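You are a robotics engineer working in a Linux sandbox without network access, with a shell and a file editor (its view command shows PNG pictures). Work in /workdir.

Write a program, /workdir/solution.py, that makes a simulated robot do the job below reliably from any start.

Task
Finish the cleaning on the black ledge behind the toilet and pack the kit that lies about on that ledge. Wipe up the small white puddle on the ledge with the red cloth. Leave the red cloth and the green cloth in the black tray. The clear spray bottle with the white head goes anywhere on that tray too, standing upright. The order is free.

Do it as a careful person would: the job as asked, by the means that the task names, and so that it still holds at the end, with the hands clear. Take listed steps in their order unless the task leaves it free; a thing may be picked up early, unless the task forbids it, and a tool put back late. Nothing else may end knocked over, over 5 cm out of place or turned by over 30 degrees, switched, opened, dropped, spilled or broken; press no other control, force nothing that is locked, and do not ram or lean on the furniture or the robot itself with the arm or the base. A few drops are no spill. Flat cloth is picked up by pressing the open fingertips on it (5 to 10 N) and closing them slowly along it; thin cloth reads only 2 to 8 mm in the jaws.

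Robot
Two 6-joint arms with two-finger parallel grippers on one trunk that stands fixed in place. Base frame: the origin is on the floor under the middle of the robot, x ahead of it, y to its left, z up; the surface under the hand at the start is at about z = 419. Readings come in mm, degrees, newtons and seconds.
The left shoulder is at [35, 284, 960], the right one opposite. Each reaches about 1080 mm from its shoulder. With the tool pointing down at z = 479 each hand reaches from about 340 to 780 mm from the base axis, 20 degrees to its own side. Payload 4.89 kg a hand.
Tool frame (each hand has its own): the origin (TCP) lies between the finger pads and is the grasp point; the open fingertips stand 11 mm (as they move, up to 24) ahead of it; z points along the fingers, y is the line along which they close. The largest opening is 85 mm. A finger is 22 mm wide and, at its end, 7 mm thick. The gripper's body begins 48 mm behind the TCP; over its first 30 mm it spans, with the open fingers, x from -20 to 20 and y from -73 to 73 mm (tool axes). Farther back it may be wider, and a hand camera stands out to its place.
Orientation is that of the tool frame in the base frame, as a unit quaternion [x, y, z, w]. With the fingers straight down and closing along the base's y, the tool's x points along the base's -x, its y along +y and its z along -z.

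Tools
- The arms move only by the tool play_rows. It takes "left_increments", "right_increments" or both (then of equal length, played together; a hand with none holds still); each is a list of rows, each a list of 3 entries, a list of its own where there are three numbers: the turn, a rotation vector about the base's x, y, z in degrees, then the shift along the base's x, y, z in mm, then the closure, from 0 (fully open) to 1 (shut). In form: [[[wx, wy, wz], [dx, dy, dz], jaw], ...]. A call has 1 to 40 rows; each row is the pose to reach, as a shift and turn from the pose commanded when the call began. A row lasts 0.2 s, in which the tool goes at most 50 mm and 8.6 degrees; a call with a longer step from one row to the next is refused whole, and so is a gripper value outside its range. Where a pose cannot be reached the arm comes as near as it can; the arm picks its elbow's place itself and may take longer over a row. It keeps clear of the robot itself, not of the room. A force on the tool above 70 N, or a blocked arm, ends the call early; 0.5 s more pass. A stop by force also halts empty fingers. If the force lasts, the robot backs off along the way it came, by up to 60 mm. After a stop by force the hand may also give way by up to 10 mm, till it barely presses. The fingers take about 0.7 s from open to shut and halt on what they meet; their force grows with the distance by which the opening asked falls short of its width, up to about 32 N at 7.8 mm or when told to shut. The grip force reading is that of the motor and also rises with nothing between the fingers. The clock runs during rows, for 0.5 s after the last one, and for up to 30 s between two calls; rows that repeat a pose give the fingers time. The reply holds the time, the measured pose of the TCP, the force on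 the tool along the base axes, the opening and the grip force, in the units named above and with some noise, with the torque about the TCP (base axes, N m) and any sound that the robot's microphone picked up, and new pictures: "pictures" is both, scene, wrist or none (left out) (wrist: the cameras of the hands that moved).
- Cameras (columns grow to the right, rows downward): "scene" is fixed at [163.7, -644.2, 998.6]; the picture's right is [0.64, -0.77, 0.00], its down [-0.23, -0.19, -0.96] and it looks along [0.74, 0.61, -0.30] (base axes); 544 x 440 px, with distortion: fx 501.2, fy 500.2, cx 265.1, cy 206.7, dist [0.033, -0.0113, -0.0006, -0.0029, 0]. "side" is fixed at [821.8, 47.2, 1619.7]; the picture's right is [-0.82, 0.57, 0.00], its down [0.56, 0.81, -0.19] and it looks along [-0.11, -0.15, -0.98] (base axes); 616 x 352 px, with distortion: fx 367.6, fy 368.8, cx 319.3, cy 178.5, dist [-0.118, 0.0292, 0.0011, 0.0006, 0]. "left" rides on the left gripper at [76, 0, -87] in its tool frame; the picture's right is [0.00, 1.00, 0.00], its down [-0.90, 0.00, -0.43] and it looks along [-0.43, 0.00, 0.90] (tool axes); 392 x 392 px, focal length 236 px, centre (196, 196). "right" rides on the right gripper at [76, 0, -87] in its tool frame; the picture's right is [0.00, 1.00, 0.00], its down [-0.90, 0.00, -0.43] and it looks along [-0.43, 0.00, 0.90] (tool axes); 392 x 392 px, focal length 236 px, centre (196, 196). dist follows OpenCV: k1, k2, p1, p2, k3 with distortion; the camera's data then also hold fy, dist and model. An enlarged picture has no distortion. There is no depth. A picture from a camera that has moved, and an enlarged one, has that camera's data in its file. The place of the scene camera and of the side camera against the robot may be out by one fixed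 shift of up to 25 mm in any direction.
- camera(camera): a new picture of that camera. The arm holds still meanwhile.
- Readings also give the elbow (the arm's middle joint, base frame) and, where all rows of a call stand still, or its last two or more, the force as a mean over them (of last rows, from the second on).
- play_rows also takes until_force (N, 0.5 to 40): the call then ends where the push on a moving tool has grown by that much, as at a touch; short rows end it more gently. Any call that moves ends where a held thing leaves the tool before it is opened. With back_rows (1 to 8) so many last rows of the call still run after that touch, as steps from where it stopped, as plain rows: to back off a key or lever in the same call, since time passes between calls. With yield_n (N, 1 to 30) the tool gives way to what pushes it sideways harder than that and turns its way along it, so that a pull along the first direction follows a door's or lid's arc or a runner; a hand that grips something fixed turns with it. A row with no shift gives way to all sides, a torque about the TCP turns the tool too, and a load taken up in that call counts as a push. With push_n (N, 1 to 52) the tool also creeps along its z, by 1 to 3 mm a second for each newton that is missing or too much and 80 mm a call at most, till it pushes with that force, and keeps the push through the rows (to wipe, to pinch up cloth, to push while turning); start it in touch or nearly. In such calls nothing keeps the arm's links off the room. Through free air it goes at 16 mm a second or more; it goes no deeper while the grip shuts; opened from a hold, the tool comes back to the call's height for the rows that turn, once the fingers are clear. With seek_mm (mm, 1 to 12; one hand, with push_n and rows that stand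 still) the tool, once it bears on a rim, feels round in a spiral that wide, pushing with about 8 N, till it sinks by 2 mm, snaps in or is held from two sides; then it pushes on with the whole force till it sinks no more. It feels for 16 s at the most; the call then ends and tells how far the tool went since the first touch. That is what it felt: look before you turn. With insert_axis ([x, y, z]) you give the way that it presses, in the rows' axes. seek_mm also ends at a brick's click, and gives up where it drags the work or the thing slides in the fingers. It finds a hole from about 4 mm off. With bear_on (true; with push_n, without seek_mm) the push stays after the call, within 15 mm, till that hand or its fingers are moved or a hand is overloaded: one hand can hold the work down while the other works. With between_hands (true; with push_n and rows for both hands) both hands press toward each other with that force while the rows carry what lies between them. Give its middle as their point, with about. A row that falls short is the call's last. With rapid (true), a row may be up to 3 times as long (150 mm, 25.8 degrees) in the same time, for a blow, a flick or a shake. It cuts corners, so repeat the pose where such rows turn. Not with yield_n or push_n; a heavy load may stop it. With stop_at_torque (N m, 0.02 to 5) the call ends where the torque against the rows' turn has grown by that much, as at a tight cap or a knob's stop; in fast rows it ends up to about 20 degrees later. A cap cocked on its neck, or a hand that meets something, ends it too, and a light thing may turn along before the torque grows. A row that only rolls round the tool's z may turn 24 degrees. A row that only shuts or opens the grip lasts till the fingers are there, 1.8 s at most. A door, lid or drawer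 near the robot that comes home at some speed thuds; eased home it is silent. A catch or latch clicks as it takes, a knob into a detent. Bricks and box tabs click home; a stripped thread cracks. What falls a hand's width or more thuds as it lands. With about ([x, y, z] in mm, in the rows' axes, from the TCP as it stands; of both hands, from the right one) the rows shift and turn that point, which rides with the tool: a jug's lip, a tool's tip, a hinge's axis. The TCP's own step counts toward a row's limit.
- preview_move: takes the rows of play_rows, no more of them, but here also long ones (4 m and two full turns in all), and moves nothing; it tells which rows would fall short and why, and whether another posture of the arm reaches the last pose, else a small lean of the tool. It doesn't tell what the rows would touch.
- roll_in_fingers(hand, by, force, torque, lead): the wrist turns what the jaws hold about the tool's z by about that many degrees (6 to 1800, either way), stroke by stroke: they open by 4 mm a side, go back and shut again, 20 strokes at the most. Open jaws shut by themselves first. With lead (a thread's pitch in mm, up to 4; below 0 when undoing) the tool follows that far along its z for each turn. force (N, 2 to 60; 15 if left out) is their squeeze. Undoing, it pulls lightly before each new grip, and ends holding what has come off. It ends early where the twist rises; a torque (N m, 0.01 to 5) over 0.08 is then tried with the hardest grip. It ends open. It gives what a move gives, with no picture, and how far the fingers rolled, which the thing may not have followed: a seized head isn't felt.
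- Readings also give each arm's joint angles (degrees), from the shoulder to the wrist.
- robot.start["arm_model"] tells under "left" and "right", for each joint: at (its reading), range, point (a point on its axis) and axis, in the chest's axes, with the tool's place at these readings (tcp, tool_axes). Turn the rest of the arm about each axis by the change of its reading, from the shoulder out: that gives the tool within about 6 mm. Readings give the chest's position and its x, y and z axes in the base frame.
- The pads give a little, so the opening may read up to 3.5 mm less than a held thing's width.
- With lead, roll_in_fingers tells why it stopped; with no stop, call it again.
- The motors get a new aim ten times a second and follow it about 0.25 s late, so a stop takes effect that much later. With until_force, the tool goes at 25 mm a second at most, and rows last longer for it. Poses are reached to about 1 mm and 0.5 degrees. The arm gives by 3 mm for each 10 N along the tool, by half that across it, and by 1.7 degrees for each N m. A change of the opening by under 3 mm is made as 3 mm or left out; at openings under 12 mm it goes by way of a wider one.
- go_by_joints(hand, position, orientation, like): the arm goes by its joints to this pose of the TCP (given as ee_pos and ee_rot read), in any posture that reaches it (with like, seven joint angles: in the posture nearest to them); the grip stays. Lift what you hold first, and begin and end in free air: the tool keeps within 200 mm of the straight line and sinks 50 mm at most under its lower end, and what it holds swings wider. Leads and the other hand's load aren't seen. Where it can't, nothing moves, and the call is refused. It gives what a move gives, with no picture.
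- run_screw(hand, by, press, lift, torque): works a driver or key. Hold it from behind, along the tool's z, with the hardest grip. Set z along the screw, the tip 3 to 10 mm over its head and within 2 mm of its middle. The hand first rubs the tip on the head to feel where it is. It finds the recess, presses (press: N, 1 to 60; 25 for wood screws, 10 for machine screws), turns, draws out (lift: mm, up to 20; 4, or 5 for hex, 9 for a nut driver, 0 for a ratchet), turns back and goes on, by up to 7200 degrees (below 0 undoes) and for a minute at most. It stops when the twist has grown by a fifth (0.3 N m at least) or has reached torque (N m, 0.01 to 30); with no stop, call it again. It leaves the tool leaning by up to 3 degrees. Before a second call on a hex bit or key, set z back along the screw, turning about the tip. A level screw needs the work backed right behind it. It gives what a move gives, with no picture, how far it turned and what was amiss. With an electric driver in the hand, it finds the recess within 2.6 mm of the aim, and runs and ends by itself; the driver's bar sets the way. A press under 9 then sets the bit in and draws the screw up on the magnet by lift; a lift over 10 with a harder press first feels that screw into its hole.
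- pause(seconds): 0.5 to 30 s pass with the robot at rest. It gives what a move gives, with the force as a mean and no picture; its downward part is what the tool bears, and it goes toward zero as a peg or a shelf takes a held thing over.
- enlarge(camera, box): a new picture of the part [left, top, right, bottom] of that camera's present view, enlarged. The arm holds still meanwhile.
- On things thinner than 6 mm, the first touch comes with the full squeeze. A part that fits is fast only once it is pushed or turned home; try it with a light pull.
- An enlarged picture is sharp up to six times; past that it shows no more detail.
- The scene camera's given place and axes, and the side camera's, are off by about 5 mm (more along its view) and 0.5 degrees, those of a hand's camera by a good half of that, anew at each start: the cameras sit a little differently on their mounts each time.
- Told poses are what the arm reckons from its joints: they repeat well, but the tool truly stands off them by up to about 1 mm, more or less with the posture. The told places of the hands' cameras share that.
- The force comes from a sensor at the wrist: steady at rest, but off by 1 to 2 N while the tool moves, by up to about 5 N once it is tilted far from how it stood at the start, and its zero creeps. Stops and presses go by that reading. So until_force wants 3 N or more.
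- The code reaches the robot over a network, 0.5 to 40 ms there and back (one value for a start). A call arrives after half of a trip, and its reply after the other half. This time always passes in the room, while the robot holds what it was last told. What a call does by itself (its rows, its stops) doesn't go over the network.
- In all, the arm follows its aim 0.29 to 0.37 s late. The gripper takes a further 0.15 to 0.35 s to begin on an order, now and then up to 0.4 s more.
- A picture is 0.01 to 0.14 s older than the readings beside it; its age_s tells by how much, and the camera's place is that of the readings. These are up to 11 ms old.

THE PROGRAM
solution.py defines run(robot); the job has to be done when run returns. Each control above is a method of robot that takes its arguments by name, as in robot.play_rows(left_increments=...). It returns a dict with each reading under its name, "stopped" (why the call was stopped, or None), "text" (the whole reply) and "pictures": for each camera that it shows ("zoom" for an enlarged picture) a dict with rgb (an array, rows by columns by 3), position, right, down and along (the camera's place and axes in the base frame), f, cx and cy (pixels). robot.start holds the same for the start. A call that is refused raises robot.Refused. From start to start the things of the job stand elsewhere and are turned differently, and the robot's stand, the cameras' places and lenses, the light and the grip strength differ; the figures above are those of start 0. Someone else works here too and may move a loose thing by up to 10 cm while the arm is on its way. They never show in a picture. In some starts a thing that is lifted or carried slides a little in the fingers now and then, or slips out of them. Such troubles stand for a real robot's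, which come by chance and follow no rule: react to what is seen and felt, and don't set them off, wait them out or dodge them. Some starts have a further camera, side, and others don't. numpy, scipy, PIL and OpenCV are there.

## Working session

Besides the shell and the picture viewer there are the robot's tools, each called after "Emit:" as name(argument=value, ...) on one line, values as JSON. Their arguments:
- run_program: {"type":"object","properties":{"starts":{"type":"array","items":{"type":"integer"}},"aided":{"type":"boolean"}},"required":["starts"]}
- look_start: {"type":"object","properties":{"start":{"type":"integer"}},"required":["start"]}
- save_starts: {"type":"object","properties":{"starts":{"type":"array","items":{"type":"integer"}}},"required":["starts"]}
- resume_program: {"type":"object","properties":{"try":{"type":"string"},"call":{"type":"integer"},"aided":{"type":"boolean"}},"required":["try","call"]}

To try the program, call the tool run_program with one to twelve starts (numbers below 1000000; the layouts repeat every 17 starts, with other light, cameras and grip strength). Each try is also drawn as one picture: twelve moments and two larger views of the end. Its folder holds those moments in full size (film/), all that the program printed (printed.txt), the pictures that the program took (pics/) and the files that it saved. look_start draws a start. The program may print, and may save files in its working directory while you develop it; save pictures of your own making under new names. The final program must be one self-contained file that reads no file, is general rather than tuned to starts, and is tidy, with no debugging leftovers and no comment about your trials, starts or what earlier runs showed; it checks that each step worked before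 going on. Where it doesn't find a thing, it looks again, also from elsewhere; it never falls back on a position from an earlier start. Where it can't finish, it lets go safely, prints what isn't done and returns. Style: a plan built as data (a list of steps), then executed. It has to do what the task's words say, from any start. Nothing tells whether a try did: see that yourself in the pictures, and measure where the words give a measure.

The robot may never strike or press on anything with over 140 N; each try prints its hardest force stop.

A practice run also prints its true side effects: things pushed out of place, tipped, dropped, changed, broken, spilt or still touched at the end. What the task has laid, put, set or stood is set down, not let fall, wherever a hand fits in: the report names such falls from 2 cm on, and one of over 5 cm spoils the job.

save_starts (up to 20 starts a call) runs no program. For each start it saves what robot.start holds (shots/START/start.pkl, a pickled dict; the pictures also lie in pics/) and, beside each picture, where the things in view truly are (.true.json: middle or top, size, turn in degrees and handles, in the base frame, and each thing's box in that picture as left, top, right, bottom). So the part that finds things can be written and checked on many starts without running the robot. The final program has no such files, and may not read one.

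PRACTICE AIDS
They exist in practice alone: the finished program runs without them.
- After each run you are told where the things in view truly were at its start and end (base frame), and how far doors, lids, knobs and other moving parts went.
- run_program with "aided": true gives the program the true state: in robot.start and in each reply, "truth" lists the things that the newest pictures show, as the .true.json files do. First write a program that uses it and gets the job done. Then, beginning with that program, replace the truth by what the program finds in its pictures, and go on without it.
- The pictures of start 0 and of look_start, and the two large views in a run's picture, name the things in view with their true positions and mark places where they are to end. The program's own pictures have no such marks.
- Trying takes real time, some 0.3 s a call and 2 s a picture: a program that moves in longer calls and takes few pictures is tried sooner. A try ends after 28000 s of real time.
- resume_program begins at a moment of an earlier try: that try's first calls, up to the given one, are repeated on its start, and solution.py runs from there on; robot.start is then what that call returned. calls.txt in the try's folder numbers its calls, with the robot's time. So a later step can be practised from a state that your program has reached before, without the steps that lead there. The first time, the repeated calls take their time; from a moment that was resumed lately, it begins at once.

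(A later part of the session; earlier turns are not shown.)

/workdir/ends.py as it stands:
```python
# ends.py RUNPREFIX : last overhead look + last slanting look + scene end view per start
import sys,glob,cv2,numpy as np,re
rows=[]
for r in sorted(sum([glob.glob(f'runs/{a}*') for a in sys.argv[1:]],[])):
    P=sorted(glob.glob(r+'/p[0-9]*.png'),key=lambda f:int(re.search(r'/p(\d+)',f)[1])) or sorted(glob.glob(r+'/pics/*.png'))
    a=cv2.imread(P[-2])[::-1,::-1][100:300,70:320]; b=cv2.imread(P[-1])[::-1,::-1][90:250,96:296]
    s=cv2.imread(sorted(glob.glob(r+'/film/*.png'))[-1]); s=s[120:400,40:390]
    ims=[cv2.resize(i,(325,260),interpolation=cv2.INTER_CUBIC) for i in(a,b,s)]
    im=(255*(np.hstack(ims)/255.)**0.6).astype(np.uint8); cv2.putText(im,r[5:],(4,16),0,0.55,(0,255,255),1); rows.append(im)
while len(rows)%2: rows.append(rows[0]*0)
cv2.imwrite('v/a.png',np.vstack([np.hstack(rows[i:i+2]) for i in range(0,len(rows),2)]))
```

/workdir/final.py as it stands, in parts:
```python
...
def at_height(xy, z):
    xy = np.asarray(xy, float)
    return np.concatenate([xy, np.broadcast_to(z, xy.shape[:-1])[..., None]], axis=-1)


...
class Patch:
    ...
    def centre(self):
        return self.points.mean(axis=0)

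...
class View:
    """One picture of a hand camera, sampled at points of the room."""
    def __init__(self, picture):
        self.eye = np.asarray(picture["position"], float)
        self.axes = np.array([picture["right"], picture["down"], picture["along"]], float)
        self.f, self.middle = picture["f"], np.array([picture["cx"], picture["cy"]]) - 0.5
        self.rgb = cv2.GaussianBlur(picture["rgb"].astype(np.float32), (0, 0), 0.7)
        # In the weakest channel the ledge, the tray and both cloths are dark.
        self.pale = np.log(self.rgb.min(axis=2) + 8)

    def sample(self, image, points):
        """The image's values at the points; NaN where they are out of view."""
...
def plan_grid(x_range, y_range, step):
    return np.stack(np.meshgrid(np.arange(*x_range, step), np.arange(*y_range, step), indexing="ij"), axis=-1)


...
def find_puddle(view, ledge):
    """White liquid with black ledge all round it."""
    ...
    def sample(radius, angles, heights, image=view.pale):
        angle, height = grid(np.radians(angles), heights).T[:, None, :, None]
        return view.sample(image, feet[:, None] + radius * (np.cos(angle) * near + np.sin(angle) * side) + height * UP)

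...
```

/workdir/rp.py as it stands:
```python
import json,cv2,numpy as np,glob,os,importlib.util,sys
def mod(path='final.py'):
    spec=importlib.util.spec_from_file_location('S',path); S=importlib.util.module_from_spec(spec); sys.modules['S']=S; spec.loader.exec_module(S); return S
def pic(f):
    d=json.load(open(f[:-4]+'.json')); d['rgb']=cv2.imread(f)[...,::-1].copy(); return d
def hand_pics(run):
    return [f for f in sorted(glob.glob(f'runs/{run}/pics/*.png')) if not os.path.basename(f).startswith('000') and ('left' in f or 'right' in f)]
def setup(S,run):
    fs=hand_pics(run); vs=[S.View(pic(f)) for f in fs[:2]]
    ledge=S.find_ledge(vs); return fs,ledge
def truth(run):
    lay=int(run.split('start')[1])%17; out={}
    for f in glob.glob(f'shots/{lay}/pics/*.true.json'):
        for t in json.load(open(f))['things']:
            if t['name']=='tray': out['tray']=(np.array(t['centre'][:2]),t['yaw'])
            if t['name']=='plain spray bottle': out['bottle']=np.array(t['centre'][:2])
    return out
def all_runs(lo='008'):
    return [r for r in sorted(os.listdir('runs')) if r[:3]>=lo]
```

View /workdir/v/a.png

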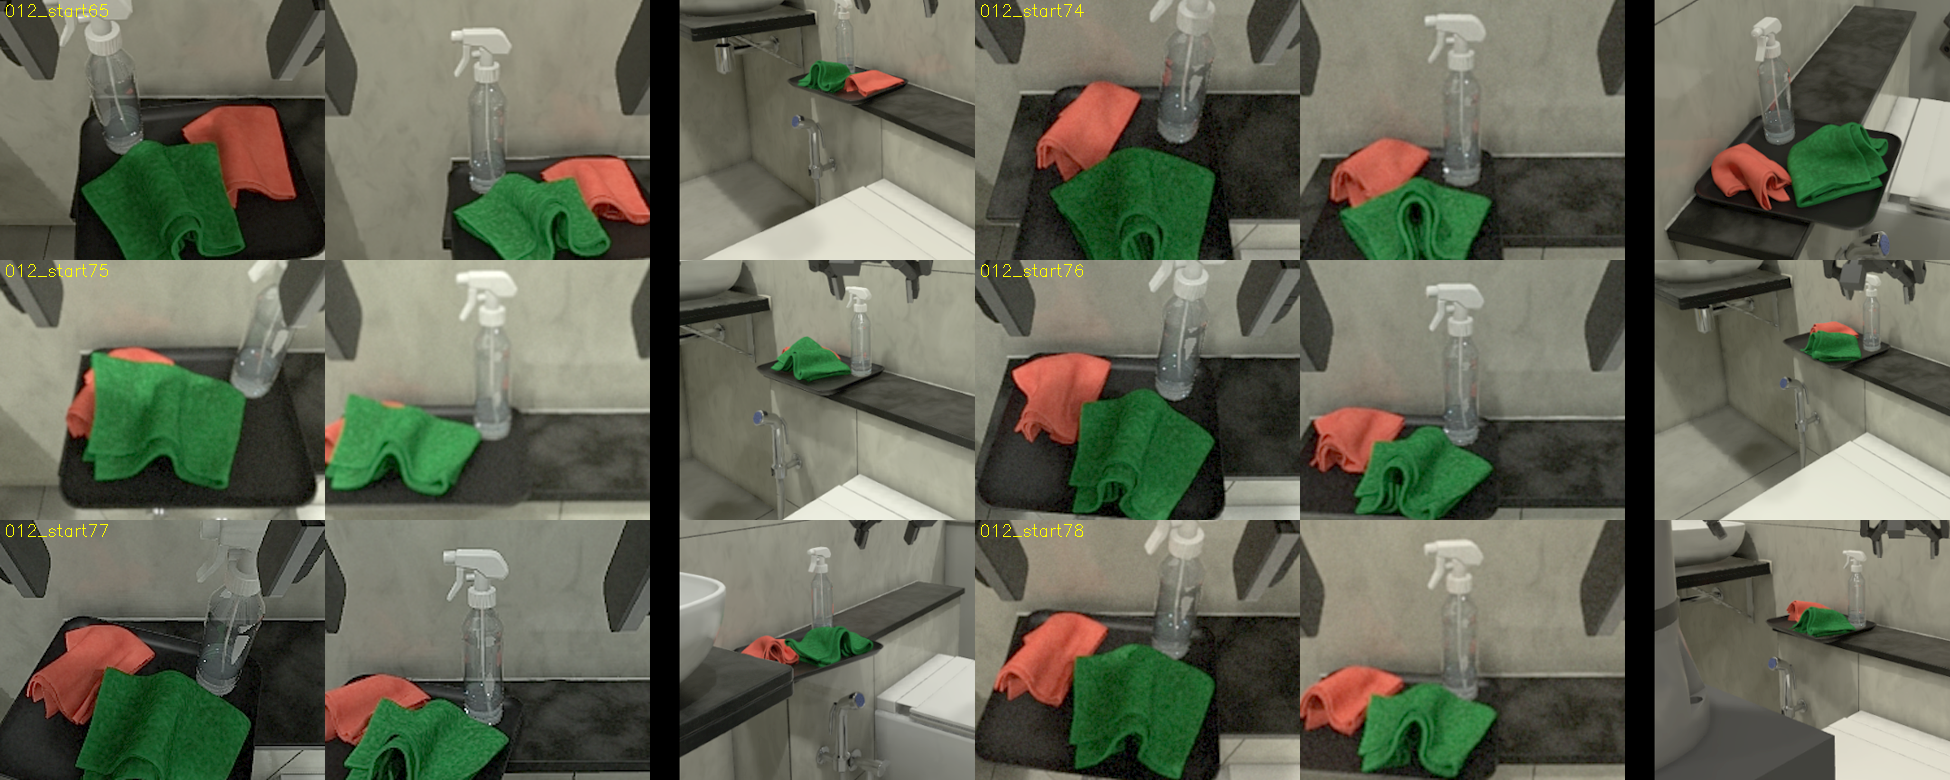

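View /workdir/runs/012_start78/film.png

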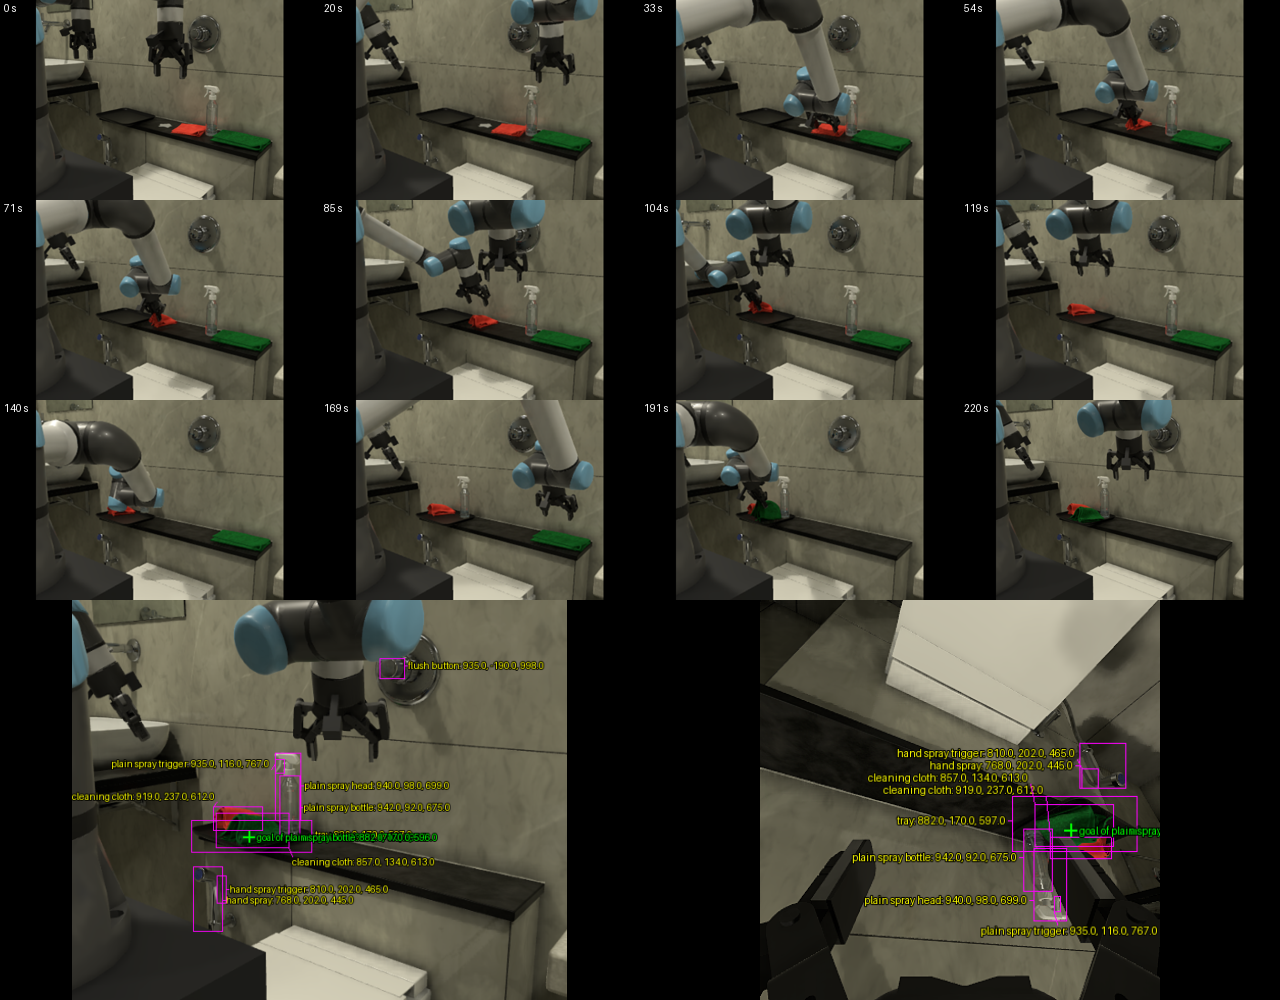

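Emit:
run_program(starts=[1700,5101,20402,340003,89,90,96,80,81,83,101,82])

```text
start 1700: the program ran to its end; ended at 220 s after 127 calls; force stops 0; side effects: none; picture: runs/013_start1700/film.png
truly, at the start (base frame, mm): cleaning cloth middle [860.0, -241.0, 595.0], its own corners [[787.0, -189.0, 591.0], [786.0, -201.0, 591.0], [786.0, -199.0, 595.0], [792.0, -189.0, 596.0]], 27% lying open; tray middle [835.0, 182.0, 597.0], turned -95.0 degrees; cleaning cloth middle [864.0, -463.0, 598.0], its own corners [[809.0, -363.0, 591.0], [807.0, -378.0, 596.0], [792.0, -377.0, 599.0], [817.0, -367.0, 605.0]], 28% lying open; plain spray bottle middle [870.0, -335.0, 671.0], turned -90.0 degrees; plain spray head middle [870.0, -329.0, 695.0], turned -90.0 degrees; plain spray trigger middle [870.0, -310.0, 763.0], turned to -0.0 degrees (shut 0.0, open 22.0); flush button middle [885.0, -240.0, 998.0], slid to -0.0 (shut 0.0, open 12.0); hand spray middle [718.0, 152.0, 445.0], turned -90.0 degrees; hand spray trigger middle [760.0, 152.0, 465.0], turned to -0.0 degrees (shut 0.0, open 10.0); squeegee middle [640.0, -860.0, 812.0], turned -2.0 degrees
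truly, at the end (base frame, mm): cleaning cloth middle [873.0, 247.0, 607.0], its own corners [[817.0, 287.0, 594.0], [829.0, 299.0, 597.0], [831.0, 304.0, 601.0], [836.0, 301.0, 597.0]], 18% lying open; tray middle [835.0, 182.0, 597.0], turned -95.0 degrees; cleaning cloth middle [811.0, 206.0, 614.0], its own corners [[760.0, 285.0, 595.0], [757.0, 268.0, 600.0], [741.0, 269.0, 608.0], [765.0, 280.0, 608.0]], 22% lying open; plain spray bottle middle [892.0, 97.0, 675.0], turned -84.0 degrees; flush button middle [885.0, -240.0, 998.0], slid to -0.0 (shut 0.0, open 12.0); plain spray trigger middle [889.0, 122.0, 767.0], turned to -0.0 degrees (shut 0.0, open 22.0); plain spray head middle [891.0, 103.0, 699.0], turned -84.0 degrees; hand spray middle [718.0, 152.0, 445.0], turned -90.0 degrees; hand spray trigger middle [760.0, 152.0, 465.0], turned to -0.0 degrees (shut 0.0, open 10.0)
truly, parts that move: plain spray trigger turns from 0 (shut) to 22 (open) degrees: -0 at the start, -0 to -0 on the way, -0 at the end; flush button slides from 0 (shut) to 12 (open) mm: -0 at the start, -0 to -0 on the way, -0 at the end; hand spray trigger turns from 0 (shut) to 10 (open) degrees: -0 at the start, -0 to -0 on the way, -0 at the end; toilet lid turns from 0 (shut) to 99 (open) degrees: -0 at the start, -0 to -0 on the way, -0 at the end; toilet seat turns from 0 (shut) to 97 (open) degrees: -0 at the start, -0 to -0 on the way, -0 at the end; angle valve knob turns from 0 (shut) to 90 (open) degrees: 90 at the start, 90 to 90 on the way, 90 at the end
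find the ledge and the kit
wipe up the puddle with the red cloth
lay the red cloth in the tray
stand the spray bottle on the tray
lay the green cloth in the tray
All done.

start 5101: the program ran to its end; ended at 229 s after 128 calls; force stops 0; side effects: none; picture: runs/013_start5101/film.png
truly, at the start (base frame, mm): cleaning cloth middle [910.0, -241.0, 595.0], its own corners [[837.0, -189.0, 591.0], [836.0, -201.0, 591.0], [836.0, -199.0, 595.0], [842.0, -189.0, 596.0]], 27% lying open; tray middle [864.0, 159.0, 597.0], turned -98.0 degrees; cleaning cloth middle [914.0, -463.0, 598.0], its own corners [[859.0, -363.0, 591.0], [857.0, -378.0, 596.0], [842.0, -377.0, 599.0], [867.0, -367.0, 605.0]], 28% lying open; plain spray bottle middle [920.0, -335.0, 671.0], turned -90.0 degrees; plain spray head middle [920.0, -329.0, 695.0], turned -90.0 degrees; plain spray trigger middle [920.0, -310.0, 763.0], turned to -0.0 degrees (shut 0.0, open 22.0); squeegee middle [690.0, -860.0, 812.0], turned -2.0 degrees; flush button middle [935.0, -240.0, 998.0], slid to -0.0 (shut 0.0, open 12.0)
truly, at the end (base frame, mm): cleaning cloth middle [903.0, 228.0, 610.0], its own corners [[840.0, 260.0, 594.0], [854.0, 283.0, 608.0], [852.0, 285.0, 614.0], [858.0, 286.0, 613.0]], 18% lying open; tray middle [864.0, 159.0, 597.0], turned -98.0 degrees; cleaning cloth middle [824.0, 129.0, 615.0], its own corners [[771.0, 174.0, 599.0], [776.0, 166.0, 601.0], [768.0, 200.0, 609.0], [789.0, 197.0, 608.0]], 19% lying open; plain spray bottle middle [911.0, 73.0, 675.0], turned -83.0 degrees; plain spray trigger middle [908.0, 98.0, 767.0], turned to -0.0 degrees (shut 0.0, open 22.0); flush button middle [935.0, -240.0, 998.0], slid to -0.0 (shut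 0.0, open 12.0); plain spray head middle [910.0, 79.0, 699.0], turned -83.0 degrees; hand spray middle [768.0, 152.0, 445.0], turned -90.0 degrees; hand spray trigger middle [810.0, 152.0, 465.0], turned to -0.0 degrees (shut 0.0, open 10.0)
truly, parts that move: plain spray trigger turns from 0 (shut) to 22 (open) degrees: -0 at the start, -0 to -0 on the way, -0 at the end; flush button slides from 0 (shut) to 12 (open) mm: -0 at the start, -0 to -0 on the way, -0 at the end; hand spray trigger turns from 0 (shut) to 10 (open) degrees: -0 at the start, -0 to -0 on the way, -0 at the end; toilet lid turns from 0 (shut) to 99 (open) degrees: -0 at the start, -0 to -0 on the way, -0 at the end; toilet seat turns from 0 (shut) to 97 (open) degrees: -0 at the start, -0 to -0 on the way, -0 at the end; angle valve knob turns from 0 (shut) to 90 (open) degrees: 90 at the start, 90 to 90 on the way, 90 at the end
find the ledge and the kit
wipe up the puddle with the red cloth
lay the red cloth in the tray
stand the spray bottle on the tray
lay the green cloth in the tray
All done.

start 20402: the program ran to its end; ended at 194 s after 112 calls; force stops 0; side effects: none; picture: runs/013_start20402/film.png
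truly, at the start (base frame, mm): cleaning cloth middle [810.0, -191.0, 595.0], its own corners [[737.0, -140.0, 591.0], [736.0, -151.0, 591.0], [736.0, -149.0, 595.0], [742.0, -140.0, 596.0]], 27% lying open; tray middle [769.0, 242.0, 597.0], turned 79.0 degrees; cleaning cloth middle [814.0, -413.0, 598.0], its own corners [[759.0, -313.0, 591.0], [757.0, -329.0, 596.0], [742.0, -327.0, 599.0], [767.0, -317.0, 605.0]], 28% lying open; plain spray bottle middle [820.0, -285.0, 671.0], turned -90.0 degrees; plain spray head middle [820.0, -279.0, 695.0], turned -90.0 degrees; plain spray trigger middle [820.0, -260.0, 763.0], turned to -0.0 degrees (shut 0.0, open 22.0); flush button middle [835.0, -190.0, 998.0], slid to -0.0 (shut 0.0, open 12.0)
truly, at the end (base frame, mm): cleaning cloth middle [784.0, 178.0, 612.0], its own corners [[719.0, 205.0, 597.0], [720.0, 207.0, 615.0], [720.0, 211.0, 620.0], [725.0, 211.0, 613.0]], 17% lying open; tray middle [769.0, 242.0, 597.0], turned 79.0 degrees; cleaning cloth middle [742.0, 269.0, 617.0], its own corners [[714.0, 252.0, 595.0], [684.0, 301.0, 599.0], [661.0, 304.0, 607.0], [686.0, 322.0, 605.0]], 20% lying open; plain spray bottle middle [839.0, 269.0, 675.0], turned -59.0 degrees; plain spray trigger middle [826.0, 291.0, 767.0], turned to -0.0 degrees (shut 0.0, open 22.0); plain spray head middle [836.0, 274.0, 699.0], turned -59.0 degrees; flush button middle [835.0, -190.0, 998.0], slid to -0.0 (shut 0.0, open 12.0); hand spray middle [668.0, 202.0, 445.0], turned -90.0 degrees; hand spray trigger middle [710.0, 202.0, 465.0], turned to -0.0 degrees (shut 0.0, open 10.0)
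truly, parts that move: plain spray trigger turns from 0 (shut) to 22 (open) degrees: -0 at the start, -0 to -0 on the way, -0 at the end; flush button slides from 0 (shut) to 12 (open) mm: -0 at the start, -0 to -0 on the way, -0 at the end; hand spray trigger turns from 0 (shut) to 10 (open) degrees: -0 at the start, -0 to -0 on the way, -0 at the end; toilet lid turns from 0 (shut) to 99 (open) degrees: -0 at the start, -0 to -0 on the way, -0 at the end; angle valve knob turns from 0 (shut) to 90 (open) degrees: 90 at the start, 90 to 90 on the way, 90 at the end
find the ledge and the kit
wipe up the puddle with the red cloth
lay the red cloth in the tray
stand the spray bottle on the tray
lay the green cloth in the tray
All done.

start 340003: the program ran to its end; ended at 276 s after 156 calls; force stops 0; side effects: none; picture: runs/013_start340003/film.png
truly, at the start (base frame, mm): cleaning cloth middle [960.0, -141.0, 595.0], its own corners [[887.0, -89.0, 591.0], [886.0, -101.0, 591.0], [886.0, -99.0, 595.0], [892.0, -89.0, 596.0]], 27% lying open; tray middle [919.0, 270.0, 597.0], turned -2.0 degrees; cleaning cloth middle [964.0, -363.0, 598.0], its own corners [[909.0, -263.0, 591.0], [907.0, -278.0, 596.0], [892.0, -277.0, 599.0], [917.0, -267.0, 605.0]], 28% lying open; plain spray bottle middle [970.0, -235.0, 671.0], turned -90.0 degrees; plain spray head middle [970.0, -229.0, 695.0], turned -90.0 degrees; plain spray trigger middle [970.0, -210.0, 763.0], turned to -0.0 degrees (shut 0.0, open 22.0); squeegee middle [740.0, -760.0, 812.0], turned -2.0 degrees; flush button middle [985.0, -140.0, 998.0], slid to -0.0 (shut 0.0, open 12.0)
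truly, at the end (base frame, mm): cleaning cloth middle [967.0, 315.0, 611.0], its own corners [[902.0, 318.0, 594.0], [903.0, 339.0, 596.0], [902.0, 349.0, 596.0], [909.0, 345.0, 594.0]], 18% lying open; tray middle [919.0, 270.0, 597.0], turned -2.0 degrees; cleaning cloth middle [882.0, 259.0, 616.0], its own corners [[808.0, 296.0, 596.0], [817.0, 276.0, 600.0], [801.0, 271.0, 611.0], [821.0, 294.0, 603.0]], 19% lying open; plain spray bottle middle [979.0, 216.0, 675.0], turned -87.0 degrees; plain spray trigger middle [978.0, 241.0, 767.0], turned to -0.0 degrees (shut 0.0, open 22.0); plain spray head middle [979.0, 222.0, 699.0], turned -87.0 degrees; flush button middle [985.0, -140.0, 998.0], slid to -0.0 (shut 0.0, open 12.0); hand spray middle [818.0, 252.0, 445.0], turned -90.0 degrees; hand spray trigger middle [860.0, 252.0, 465.0], turned to -0.0 degrees (shut 0.0, open 10.0)
truly, parts that move: plain spray trigger turns from 0 (shut) to 22 (open) degrees: -0 at the start, -0 to -0 on the way, -0 at the end; flush button slides from 0 (shut) to 12 (open) mm: -0 at the start, -0 to -0 on the way, -0 at the end; hand spray trigger turns from 0 (shut) to 10 (open) degrees: -0 at the start, -0 to -0 on the way, -0 at the end; toilet lid turns from 0 (shut) to 99 (open) degrees: -0 at the start, -0 to -0 on the way, -0 at the end; toilet seat turns from 0 (shut) to 97 (open) degrees: -0 at the start, -0 to -0 on the way, -0 at the end; angle valve knob turns from 0 (shut) to 90 (open) degrees: 90 at the start, 90 to 90 on the way, 90 at the end
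find the ledge and the kit
wipe up the puddle with the red cloth
lay the red cloth in the tray
stand the spray bottle on the tray
lay the green cloth in the tray
All done.

start 89: the program ran to its end; ended at 220 s after 131 calls; force stops 0; side effects: none; picture: runs/013_start89/film.png
truly, at the start (base frame, mm): cleaning cloth middle [910.0, -141.0, 595.0], its own corners [[837.0, -90.0, 591.0], [836.0, -101.0, 591.0], [836.0, -99.0, 595.0], [842.0, -90.0, 596.0]], 27% lying open; tray middle [869.0, 223.0, 597.0], turned -103.0 degrees; cleaning cloth middle [914.0, -363.0, 598.0], its own corners [[859.0, -263.0, 591.0], [857.0, -279.0, 596.0], [842.0, -277.0, 599.0], [867.0, -267.0, 605.0]], 28% lying open; plain spray bottle middle [920.0, -235.0, 671.0], turned -90.0 degrees; plain spray head middle [920.0, -229.0, 695.0], turned -90.0 degrees; plain spray trigger middle [920.0, -210.0, 763.0], turned to -0.0 degrees (shut 0.0, open 22.0); flush button middle [935.0, -140.0, 998.0], slid to -0.0 (shut 0.0, open 12.0); squeegee middle [690.0, -760.0, 812.0], turned -2.0 degrees
truly, at the end (base frame, mm): cleaning cloth middle [810.0, 193.0, 610.0], its own corners [[747.0, 166.0, 606.0], [735.0, 183.0, 614.0], [732.0, 185.0, 617.0], [734.0, 195.0, 613.0]], 20% lying open; tray middle [869.0, 223.0, 597.0], turned -103.0 degrees; cleaning cloth middle [905.0, 256.0, 618.0], its own corners [[837.0, 301.0, 596.0], [845.0, 284.0, 607.0], [834.0, 290.0, 620.0], [860.0, 297.0, 606.0]], 17% lying open; plain spray bottle middle [897.0, 130.0, 675.0], turned -74.0 degrees; plain spray trigger middle [890.0, 154.0, 767.0], turned to -0.0 degrees (shut 0.0, open 22.0); plain spray head middle [896.0, 136.0, 699.0], turned -74.0 degrees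; flush button middle [935.0, -140.0, 998.0], slid to -0.0 (shut 0.0, open 12.0); hand spray middle [768.0, 252.0, 445.0], turned -90.0 degrees; hand spray trigger middle [810.0, 252.0, 465.0], turned to -0.0 degrees (shut 0.0, open 10.0)
truly, parts that move: plain spray trigger turns from 0 (shut) to 22 (open) degrees: -0 at the start, -0 to -0 on the way, -0 at the end; flush button slides from 0 (shut) to 12 (open) mm: -0 at the start, -0 to -0 on the way, -0 at the end; hand spray trigger turns from 0 (shut) to 10 (open) degrees: -0 at the start, -0 to -0 on the way, -0 at the end; toilet lid turns from 0 (shut) to 99 (open) degrees: -0 at the start, -0 to -0 on the way, -0 at the end; angle valve knob turns from 0 (shut) to 90 (open) degrees: 90 at the start, 90 to 90 on the way, 90 at the end; toilet seat turns from 0 (shut) to 97 (open) degrees: -0 at the start, -0 to -0 on the way, -0 at the end
find the ledge and the kit
wipe up the puddle with the red cloth
lay the red cloth in the tray
stand the spray bottle on the tray
lay the green cloth in the tray
All done.

start 90: the program ran to its end; ended at 203 s after 112 calls; force stops 0; side effects: none; picture: runs/013_start90/film.png
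truly, at the start (base frame, mm): cleaning cloth middle [810.0, -191.0, 595.0], its own corners [[737.0, -139.0, 591.0], [736.0, -151.0, 591.0], [736.0, -149.0, 595.0], [742.0, -139.0, 596.0]], 27% lying open; tray middle [775.0, 221.0, 597.0], turned -101.0 degrees; cleaning cloth middle [814.0, -413.0, 598.0], its own corners [[759.0, -313.0, 591.0], [757.0, -328.0, 596.0], [742.0, -327.0, 599.0], [767.0, -317.0, 605.0]], 28% lying open; plain spray bottle middle [820.0, -285.0, 671.0], turned -90.0 degrees; plain spray head middle [820.0, -279.0, 695.0], turned -90.0 degrees; plain spray trigger middle [820.0, -260.0, 763.0], turned to -0.0 degrees (shut 0.0, open 22.0); flush button middle [835.0, -190.0, 998.0], slid to -0.0 (shut 0.0, open 12.0); hand spray trigger middle [710.0, 202.0, 465.0], turned to -0.0 degrees (shut 0.0, open 10.0); hand spray middle [668.0, 202.0, 445.0], turned -90.0 degrees; squeegee middle [590.0, -810.0, 812.0], turned -2.0 degrees
truly, at the end (base frame, mm): cleaning cloth middle [789.0, 157.0, 607.0], its own corners [[729.0, 198.0, 594.0], [722.0, 190.0, 604.0], [721.0, 194.0, 605.0], [731.0, 196.0, 598.0]], 20% lying open; tray middle [775.0, 221.0, 597.0], turned -101.0 degrees; cleaning cloth middle [751.0, 262.0, 616.0], its own corners [[689.0, 300.0, 608.0], [689.0, 292.0, 608.0], [675.0, 293.0, 615.0], [693.0, 306.0, 616.0]], 19% lying open; plain spray bottle middle [850.0, 271.0, 675.0], turned -49.0 degrees; plain spray trigger middle [834.0, 290.0, 767.0], turned to -0.0 degrees (shut 0.0, open 22.0); plain spray head middle [846.0, 275.0, 699.0], turned -49.0 degrees; flush button middle [835.0, -190.0, 998.0], slid to -0.0 (shut 0.0, open 12.0); hand spray middle [668.0, 202.0, 445.0], turned -90.0 degrees; hand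 spray trigger middle [710.0, 202.0, 465.0], turned to -0.0 degrees (shut 0.0, open 10.0)
truly, parts that move: plain spray trigger turns from 0 (shut) to 22 (open) degrees: -0 at the start, -0 to -0 on the way, -0 at the end; flush button slides from 0 (shut) to 12 (open) mm: -0 at the start, -0 to -0 on the way, -0 at the end; hand spray trigger turns from 0 (shut) to 10 (open) degrees: -0 at the start, -0 to -0 on the way, -0 at the end; toilet lid turns from 0 (shut) to 99 (open) degrees: -0 at the start, -0 to -0 on the way, -0 at the end; angle valve knob turns from 0 (shut) to 90 (open) degrees: 90 at the start, 90 to 90 on the way, 90 at the end; toilet seat turns from 0 (shut) to 97 (open) degrees: -0 at the start, -0 to -0 on the way, -0 at the end
find the ledge and the kit
wipe up the puddle with the red cloth
lay the red cloth in the tray
stand the spray bottle on the tray
lay the green cloth in the tray
All done.

start 96: the program ran to its end; ended at 229 s after 129 calls; force stops 0; side effects: none; picture: runs/013_start96/film.png
truly, at the start (base frame, mm): cleaning cloth middle [910.0, -141.0, 595.0], its own corners [[837.0, -90.0, 591.0], [836.0, -101.0, 591.0], [836.0, -99.0, 595.0], [842.0, -90.0, 596.0]], 27% lying open; tray middle [879.0, 224.0, 597.0], turned 96.0 degrees; cleaning cloth middle [914.0, -363.0, 598.0], its own corners [[859.0, -263.0, 591.0], [857.0, -279.0, 596.0], [842.0, -277.0, 599.0], [867.0, -267.0, 605.0]], 28% lying open; plain spray bottle middle [920.0, -235.0, 671.0], turned -90.0 degrees; plain spray head middle [920.0, -229.0, 695.0], turned -90.0 degrees; plain spray trigger middle [920.0, -210.0, 763.0], turned to -0.0 degrees (shut 0.0, open 22.0); flush button middle [935.0, -140.0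, 998.0], slid to -0.0 (shut 0.0, open 12.0); hand spray middle [768.0, 252.0, 445.0], turned -90.0 degrees; squeegee middle [690.0, -760.0, 812.0], turned -2.0 degrees
truly, at the end (base frame, mm): cleaning cloth middle [835.0, 192.0, 613.0], its own corners [[768.0, 176.0, 610.0], [765.0, 181.0, 617.0], [761.0, 183.0, 621.0], [763.0, 190.0, 616.0]], 17% lying open; tray middle [879.0, 224.0, 597.0], turned 96.0 degrees; cleaning cloth middle [910.0, 271.0, 618.0], its own corners [[843.0, 276.0, 596.0], [845.0, 279.0, 601.0], [830.0, 282.0, 604.0], [849.0, 302.0, 602.0]], 18% lying open; plain spray bottle middle [913.0, 150.0, 675.0], turned -65.0 degrees; plain spray trigger middle [903.0, 172.0, 767.0], turned to -0.0 degrees (shut 0.0, open 22.0); plain spray head middle [911.0, 155.0, 699.0], turned -65.0 degrees; flush button middle [935.0, -140.0, 998.0], slid to -0.0 (shut 0.0, open 12.0); hand spray middle [768.0, 252.0, 445.0], turned -90.0 degrees; hand spray trigger middle [810.0, 252.0, 465.0], turned to -0.0 degrees (shut 0.0, open 10.0)
truly, parts that move: plain spray trigger turns from 0 (shut) to 22 (open) degrees: -0 at the start, -0 to -0 on the way, -0 at the end; flush button slides from 0 (shut) to 12 (open) mm: -0 at the start, -0 to -0 on the way, -0 at the end; hand spray trigger turns from 0 (shut) to 10 (open) degrees: -0 at the start, -0 to -0 on the way, -0 at the end; toilet lid turns from 0 (shut) to 99 (open) degrees: -0 at the start, -0 to -0 on the way, -0 at the end; toilet seat turns from 0 (shut) to 97 (open) degrees: -0 at the start, -0 to -0 on the way, -0 at the end; angle valve knob turns from 0 (shut) to 90 (open) degrees: 90 at the start, 90 to 90 on the way, 90 at the end
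find the ledge and the kit
wipe up the puddle with the red cloth
lay the red cloth in the tray
stand the spray bottle on the tray
lay the green cloth in the tray
All done.

start 80: the program ran to its end; ended at 201 s after 118 calls; force stops 0; side effects: none; picture: runs/013_start80/film.png
truly, at the start (base frame, mm): cleaning cloth middle [810.0, -191.0, 595.0], its own corners [[737.0, -139.0, 591.0], [736.0, -151.0, 591.0], [736.0, -149.0, 595.0], [742.0, -139.0, 596.0]], 27% lying open; tray middle [766.0, 209.0, 597.0], turned 99.0 degrees; cleaning cloth middle [814.0, -413.0, 598.0], its own corners [[759.0, -313.0, 591.0], [757.0, -328.0, 596.0], [742.0, -327.0, 599.0], [767.0, -317.0, 605.0]], 28% lying open; plain spray bottle middle [820.0, -285.0, 671.0], turned -90.0 degrees; plain spray head middle [820.0, -279.0, 695.0], turned -90.0 degrees; plain spray trigger middle [820.0, -260.0, 763.0], turned to -0.0 degrees (shut 0.0, open 22.0); flush button middle [835.0, -190.0, 998.0], slid to -0.0 (shut 0.0, open 12.0); hand spray middle [668.0, 202.0, 445.0], turned -90.0 degrees; hand spray trigger middle [710.0, 202.0, 465.0], turned to -0.0 degrees (shut 0.0, open 10.0)
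truly, at the end (base frame, mm): cleaning cloth middle [784.0, 276.0, 610.0], its own corners [[712.0, 271.0, 598.0], [715.0, 290.0, 610.0], [712.0, 293.0, 617.0], [717.0, 297.0, 614.0]], 16% lying open; tray middle [766.0, 209.0, 597.0], turned 99.0 degrees; cleaning cloth middle [745.0, 172.0, 612.0], its own corners [[673.0, 228.0, 596.0], [676.0, 215.0, 600.0], [661.0, 210.0, 608.0], [686.0, 231.0, 611.0]], 21% lying open; plain spray bottle middle [838.0, 141.0, 675.0], turned -90.0 degrees; plain spray trigger middle [838.0, 166.0, 767.0], turned to -0.0 degrees (shut 0.0, open 22.0); plain spray head middle [838.0, 147.0, 699.0], turned -90.0 degrees; flush button middle [835.0, -190.0, 998.0], slid to -0.0 (shut 0.0, open 12.0); hand spray middle [668.0, 202.0, 445.0], turned -90.0 degrees; hand spray trigger middle [710.0, 202.0, 465.0], turned to -0.0 degrees (shut 0.0, open 10.0)
truly, parts that move: plain spray trigger turns from 0 (shut) to 22 (open) degrees: -0 at the start, -0 to -0 on the way, -0 at the end; flush button slides from 0 (shut) to 12 (open) mm: -0 at the start, -0 to -0 on the way, -0 at the end; hand spray trigger turns from 0 (shut) to 10 (open) degrees: -0 at the start, -0 to -0 on the way, -0 at the end; toilet lid turns from 0 (shut) to 99 (open) degrees: -0 at the start, -0 to -0 on the way, -0 at the end; angle valve knob turns from 0 (shut) to 90 (open) degrees: 90 at the start, 90 to 90 on the way, 90 at the end; toilet seat turns from 0 (shut) to 97 (open) degrees: -0 at the start, -0 to -0 on the way, -0 at the end
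find the ledge and the kit
wipe up the puddle with the red cloth
lay the red cloth in the tray
stand the spray bottle on the tray
lay the green cloth in the tray
All done.

start 81: the program ran to its end; ended at 196 s after 113 calls; force stops 0; side effects: none; picture: runs/013_start81/film.png
truly, at the start (base frame, mm): cleaning cloth middle [960.0, -291.0, 595.0], its own corners [[887.0, -239.0, 591.0], [886.0, -251.0, 591.0], [886.0, -249.0, 595.0], [892.0, -239.0, 596.0]], 27% lying open; tray middle [909.0, 47.0, 597.0], turned -95.0 degrees; cleaning cloth middle [964.0, -513.0, 598.0], its own corners [[909.0, -413.0, 591.0], [907.0, -428.0, 596.0], [892.0, -427.0, 599.0], [917.0, -417.0, 605.0]], 28% lying open; plain spray bottle middle [970.0, -385.0, 671.0], turned -90.0 degrees; plain spray head middle [970.0, -379.0, 695.0], turned -90.0 degrees; plain spray trigger middle [970.0, -360.0, 763.0], turned to -0.0 degrees (shut 0.0, open 22.0); flush button middle [985.0, -290.0, 998.0], slid to -0.0 (shut 0.0, open 12.0)
truly, at the end (base frame, mm): cleaning cloth middle [928.0, -27.0, 604.0], its own corners [[858.0, -14.0, 594.0], [873.0, 19.0, 594.0], [876.0, 30.0, 594.0], [882.0, 30.0, 594.0]], 22% lying open; tray middle [909.0, 47.0, 597.0], turned -95.0 degrees; cleaning cloth middle [879.0, 15.0, 617.0], its own corners [[817.0, 75.0, 600.0], [818.0, 65.0, 602.0], [805.0, 64.0, 611.0], [829.0, 81.0, 608.0]], 22% lying open; plain spray bottle middle [942.0, 128.0, 675.0], turned -66.0 degrees; plain spray trigger middle [932.0, 151.0, 767.0], turned to -0.0 degrees (shut 0.0, open 22.0); plain spray head middle [939.0, 133.0, 699.0], turned -66.0 degrees; flush button middle [985.0, -290.0, 998.0], slid to -0.0 (shut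 0.0, open 12.0); hand spray middle [818.0, 102.0, 445.0], turned -90.0 degrees
truly, parts that move: plain spray trigger turns from 0 (shut) to 22 (open) degrees: -0 at the start, -0 to -0 on the way, -0 at the end; flush button slides from 0 (shut) to 12 (open) mm: -0 at the start, -0 to -0 on the way, -0 at the end; hand spray trigger turns from 0 (shut) to 10 (open) degrees: -0 at the start, -0 to -0 on the way, -0 at the end; toilet lid turns from 0 (shut) to 99 (open) degrees: -0 at the start, -0 to -0 on the way, -0 at the end; toilet seat turns from 0 (shut) to 97 (open) degrees: -0 at the start, -0 to -0 on the way, -0 at the end; angle valve knob turns from 0 (shut) to 90 (open) degrees: 90 at the start, 90 to 90 on the way, 90 at the end
find the ledge and the kit
wipe up the puddle with the red cloth
lay the red cloth in the tray
stand the spray bottle on the tray
lay the green cloth in the tray
All done.

start 83: the program ran to its end; ended at 188 s after 110 calls; force stops 0; side effects: none; picture: runs/013_start83/film.png
truly, at the start (base frame, mm): cleaning cloth middle [860.0, -241.0, 595.0], its own corners [[787.0, -189.0, 591.0], [786.0, -201.0, 591.0], [786.0, -199.0, 595.0], [792.0, -189.0, 596.0]], 27% lying open; tray middle [843.0, 109.0, 597.0], turned 90.0 degrees; cleaning cloth middle [864.0, -463.0, 598.0], its own corners [[809.0, -363.0, 591.0], [807.0, -378.0, 596.0], [792.0, -377.0, 599.0], [817.0, -367.0, 605.0]], 28% lying open; plain spray bottle middle [870.0, -335.0, 671.0], turned -90.0 degrees; plain spray head middle [870.0, -329.0, 695.0], turned -90.0 degrees; plain spray trigger middle [870.0, -310.0, 763.0], turned to -0.0 degrees (shut 0.0, open 22.0); hand spray middle [718.0, 152.0, 445.0], turned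 -90.0 degrees; hand spray trigger middle [760.0, 152.0, 465.0], turned to -0.0 degrees (shut 0.0, open 10.0); flush button middle [885.0, -240.0, 998.0], slid to -0.0 (shut 0.0, open 12.0)
truly, at the end (base frame, mm): cleaning cloth middle [871.0, 186.0, 606.0], its own corners [[808.0, 208.0, 594.0], [816.0, 224.0, 600.0], [815.0, 228.0, 601.0], [821.0, 229.0, 598.0]], 19% lying open; tray middle [843.0, 109.0, 597.0], turned 90.0 degrees; cleaning cloth middle [816.0, 142.0, 616.0], its own corners [[760.0, 206.0, 595.0], [759.0, 192.0, 599.0], [743.0, 193.0, 608.0], [768.0, 207.0, 606.0]], 21% lying open; plain spray bottle middle [897.0, 31.0, 675.0], turned -89.0 degrees; flush button middle [885.0, -240.0, 998.0], slid to -0.0 (shut 0.0, open 12.0); plain spray trigger middle [897.0, 56.0, 767.0], turned to -0.0 degrees (shut 0.0, open 22.0); plain spray head middle [897.0, 37.0, 699.0], turned -89.0 degrees; hand spray middle [718.0, 152.0, 445.0], turned -90.0 degrees; hand spray trigger middle [760.0, 152.0, 465.0], turned to -0.0 degrees (shut 0.0, open 10.0)
truly, parts that move: plain spray trigger turns from 0 (shut) to 22 (open) degrees: -0 at the start, -0 to -0 on the way, -0 at the end; hand spray trigger turns from 0 (shut) to 10 (open) degrees: -0 at the start, -0 to -0 on the way, -0 at the end; flush button slides from 0 (shut) to 12 (open) mm: -0 at the start, -0 to -0 on the way, -0 at the end; toilet lid turns from 0 (shut) to 99 (open) degrees: -0 at the start, -0 to -0 on the way, -0 at the end; toilet seat turns from 0 (shut) to 97 (open) degrees: -0 at the start, -0 to -0 on the way, -0 at the end; angle valve knob turns from 0 (shut) to 90 (open) degrees: 90 at the start, 90 to 90 on the way, 90 at the end
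find the ledge and the kit
wipe up the puddle with the red cloth
lay the red cloth in the tray
stand the spray bottle on the tray
lay the green cloth in the tray
All done.

start 101: the program ran to its end; ended at 264 s after 156 calls; force stops 0; side effects: none; picture: runs/013_start101/film.png
truly, at the start (base frame, mm): cleaning cloth middle [960.0, -91.0, 595.0], its own corners [[887.0, -39.0, 591.0], [886.0, -51.0, 591.0], [886.0, -49.0, 595.0], [892.0, -39.0, 596.0]], 27% lying open; tray middle [925.0, 266.0, 597.0], turned 95.0 degrees; cleaning cloth middle [964.0, -313.0, 598.0], its own corners [[909.0, -213.0, 591.0], [907.0, -228.0, 596.0], [892.0, -227.0, 599.0], [917.0, -217.0, 605.0]], 28% lying open; plain spray bottle middle [970.0, -185.0, 671.0], turned -90.0 degrees; squeegee middle [740.0, -710.0, 812.0], turned -2.0 degrees; plain spray head middle [970.0, -179.0, 695.0], turned -90.0 degrees; plain spray trigger middle [970.0, -160.0, 763.0], turned to -0.0 degrees (shut 0.0, open 22.0)
truly, at the end (base frame, mm): cleaning cloth middle [957.0, 205.0, 614.0], its own corners [[892.0, 221.0, 594.0], [889.0, 222.0, 603.0], [889.0, 226.0, 603.0], [899.0, 233.0, 595.0]], 17% lying open; tray middle [925.0, 266.0, 597.0], turned 95.0 degrees; cleaning cloth middle [890.0, 299.0, 616.0], its own corners [[843.0, 279.0, 596.0], [824.0, 306.0, 605.0], [806.0, 295.0, 611.0], [820.0, 319.0, 607.0]], 19% lying open; plain spray bottle middle [979.0, 350.0, 675.0], turned -80.0 degrees; plain spray head middle [978.0, 356.0, 699.0], turned -80.0 degrees; plain spray trigger middle [975.0, 375.0, 767.0], turned to -0.0 degrees (shut 0.0, open 22.0); flush button middle [985.0, -90.0, 998.0], slid to -0.0 (shut 0.0, open 12.0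); squeegee middle [740.0, -710.0, 812.0], turned -2.0 degrees; hand spray middle [818.0, 302.0, 445.0], turned -90.0 degrees; hand spray trigger middle [860.0, 302.0, 465.0], turned to -0.0 degrees (shut 0.0, open 10.0)
truly, parts that move: plain spray trigger turns from 0 (shut) to 22 (open) degrees: -0 at the start, -0 to -0 on the way, -0 at the end; flush button slides from 0 (shut) to 12 (open) mm: -0 at the start, -0 to -0 on the way, -0 at the end; hand spray trigger turns from 0 (shut) to 10 (open) degrees: -0 at the start, -0 to -0 on the way, -0 at the end; toilet lid turns from 0 (shut) to 99 (open) degrees: -0 at the start, -0 to -0 on the way, -0 at the end; angle valve knob turns from 0 (shut) to 90 (open) degrees: 90 at the start, 90 to 90 on the way, 90 at the end; toilet seat turns from 0 (shut) to 97 (open) degrees: -0 at the start, -0 to -0 on the way, -0 at the end
find the ledge and the kit
wipe up the puddle with the red cloth
lay the red cloth in the tray
stand the spray bottle on the tray
lay the green cloth in the tray
All done.

start 82: the program ran to its end; ended at 217 s after 127 calls; force stops 0; side effects: none; picture: runs/013_start82/film.png
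truly, at the start (base frame, mm): cleaning cloth middle [960.0, -191.0, 595.0], its own corners [[887.0, -139.0, 591.0], [886.0, -151.0, 591.0], [886.0, -149.0, 595.0], [892.0, -139.0, 596.0]], 27% lying open; tray middle [923.0, 169.0, 597.0], turned 97.0 degrees; cleaning cloth middle [964.0, -413.0, 598.0], its own corners [[909.0, -313.0, 591.0], [907.0, -328.0, 596.0], [892.0, -327.0, 599.0], [917.0, -317.0, 605.0]], 28% lying open; plain spray bottle middle [970.0, -285.0, 671.0], turned -90.0 degrees; plain spray head middle [970.0, -279.0, 695.0], turned -90.0 degrees; plain spray trigger middle [970.0, -260.0, 763.0], turned to -0.0 degrees (shut 0.0, open 22.0); flush button middle [985.0, -190.0, 998.0], slid to -0.0 (shut 0.0, open 12.0); hand spray middle [818.0, 202.0, 445.0], turned -90.0 degrees; hand spray trigger middle [860.0, 202.0, 465.0], turned to -0.0 degrees (shut 0.0, open 10.0)
truly, at the end (base frame, mm): cleaning cloth middle [945.0, 114.0, 615.0], its own corners [[874.0, 110.0, 597.0], [872.0, 111.0, 610.0], [870.0, 113.0, 613.0], [874.0, 117.0, 609.0]], 16% lying open; tray middle [923.0, 169.0, 597.0], turned 97.0 degrees; cleaning cloth middle [901.0, 191.0, 618.0], its own corners [[845.0, 193.0, 595.0], [842.0, 197.0, 598.0], [824.0, 212.0, 597.0], [835.0, 238.0, 595.0]], 18% lying open; plain spray bottle middle [975.0, 256.0, 675.0], turned -90.0 degrees; plain spray head middle [975.0, 262.0, 699.0], turned -90.0 degrees; plain spray trigger middle [975.0, 281.0, 767.0], turned to -0.0 degrees (shut 0.0, open 22.0); flush button middle [985.0, -190.0, 998.0], slid to -0.0 (shut 0.0, open 12.0); hand spray middle [818.0, 202.0, 445.0], turned -90.0 degrees; hand spray trigger middle [860.0, 202.0, 465.0], turned to -0.0 degrees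 (shut 0.0, open 10.0)
truly, parts that move: plain spray trigger turns from 0 (shut) to 22 (open) degrees: -0 at the start, -0 to -0 on the way, -0 at the end; flush button slides from 0 (shut) to 12 (open) mm: -0 at the start, -0 to -0 on the way, -0 at the end; hand spray trigger turns from 0 (shut) to 10 (open) degrees: -0 at the start, -0 to -0 on the way, -0 at the end; toilet lid turns from 0 (shut) to 99 (open) degrees: -0 at the start, -0 to -0 on the way, -0 at the end; toilet seat turns from 0 (shut) to 97 (open) degrees: -0 at the start, -0 to -0 on the way, -0 at the end; angle valve knob turns from 0 (shut) to 90 (open) degrees: 90 at the start, 90 to 90 on the way, 90 at the end
find the ledge and the kit
wipe up the puddle with the red cloth
lay the red cloth in the tray
stand the spray bottle on the tray
lay the green cloth in the tray
All done.
```

```bash
cd /workdir && python3 ends.py 013 && cmp solution.py final.py && cmp solution.py runs/013_start82/solution.py && cat > t20.py <<'EOF'
from rp import *
S=mod(); ims=[]
for run in all_runs('012'):
    fs,L=setup(S,run); vs=[(f,pic(f)) for f in fs]
    over=[(f,S.View(p)) for f,p in vs if -0.85<p['along'][2]<-0.78 and p['position'][2]>880]
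    f0,v0,pud=next((f,v,q) for f,v in over for q in [S.find_puddle(v,L)] if q)
    f1,v1=[(f,v) for f,v in over if abs(v.eye[1]-pud.centre[1])<215][-1]
    plan=S.plan_grid((pud.centre[0]-65,pud.centre[0]+65),(pud.centre[1]-65,pud.centre[1]+65),1.0)[:130,:130]
    t=[np.nan_to_num(np.stack([v.sample(np.ascontiguousarray(v.rgb[...,c]),S.at_height(plan,L.top)) for c in(2,1,0)],-1))[::-1,::-1] for v in(v0,v1)]
    im=(255*(np.hstack(t)/255)**0.6).astype(np.uint8).copy(); cv2.putText(im,run[9:]+' / pic '+os.path.basename(f1)[:3],(2,12),0,0.45,(0,255,255),1); ims.append(np.pad(im,((0,4),(0,6),(0,0))))
cv2.imwrite('v/b.png',np.vstack([np.hstack(ims[i:i+6]) for i in range(0,18,6)]))
EOF
python3 t20.py
```

```text
Traceback (most recent call last):
  File "/workdir/t20.py", line 6, in <module>
    f0,v0,pud=next((f,v,q) for f,v in over for q in [S.find_puddle(v,L)] if q)
              ~~~~^^^^^^^^^^^^^^^^^^^^^^^^^^^^^^^^^^^^^^^^^^^^^^^^^^^^^^^^^^^^
  File "/workdir/t20.py", line 6, in <genexpr>
    f0,v0,pud=next((f,v,q) for f,v in over for q in [S.find_puddle(v,L)] if q)
                                                     ~~~~~~~~~~~~~^^^^^
  File "/workdir/final.py", line 221, in find_puddle
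    plan, white = whiteness(view, ledge)
                  ~~~~~~~~~^^^^^^^^^^^^^
  File "/workdir/final.py", line 211, in whiteness
    plan = plan_grid((ledge.front + 4, ledge.wall - 6), (ledge.right, ledge.left), 1.0)
                      ^^^^^^^^^^^
AttributeError: 'NoneType' object has no attribute 'front'
```

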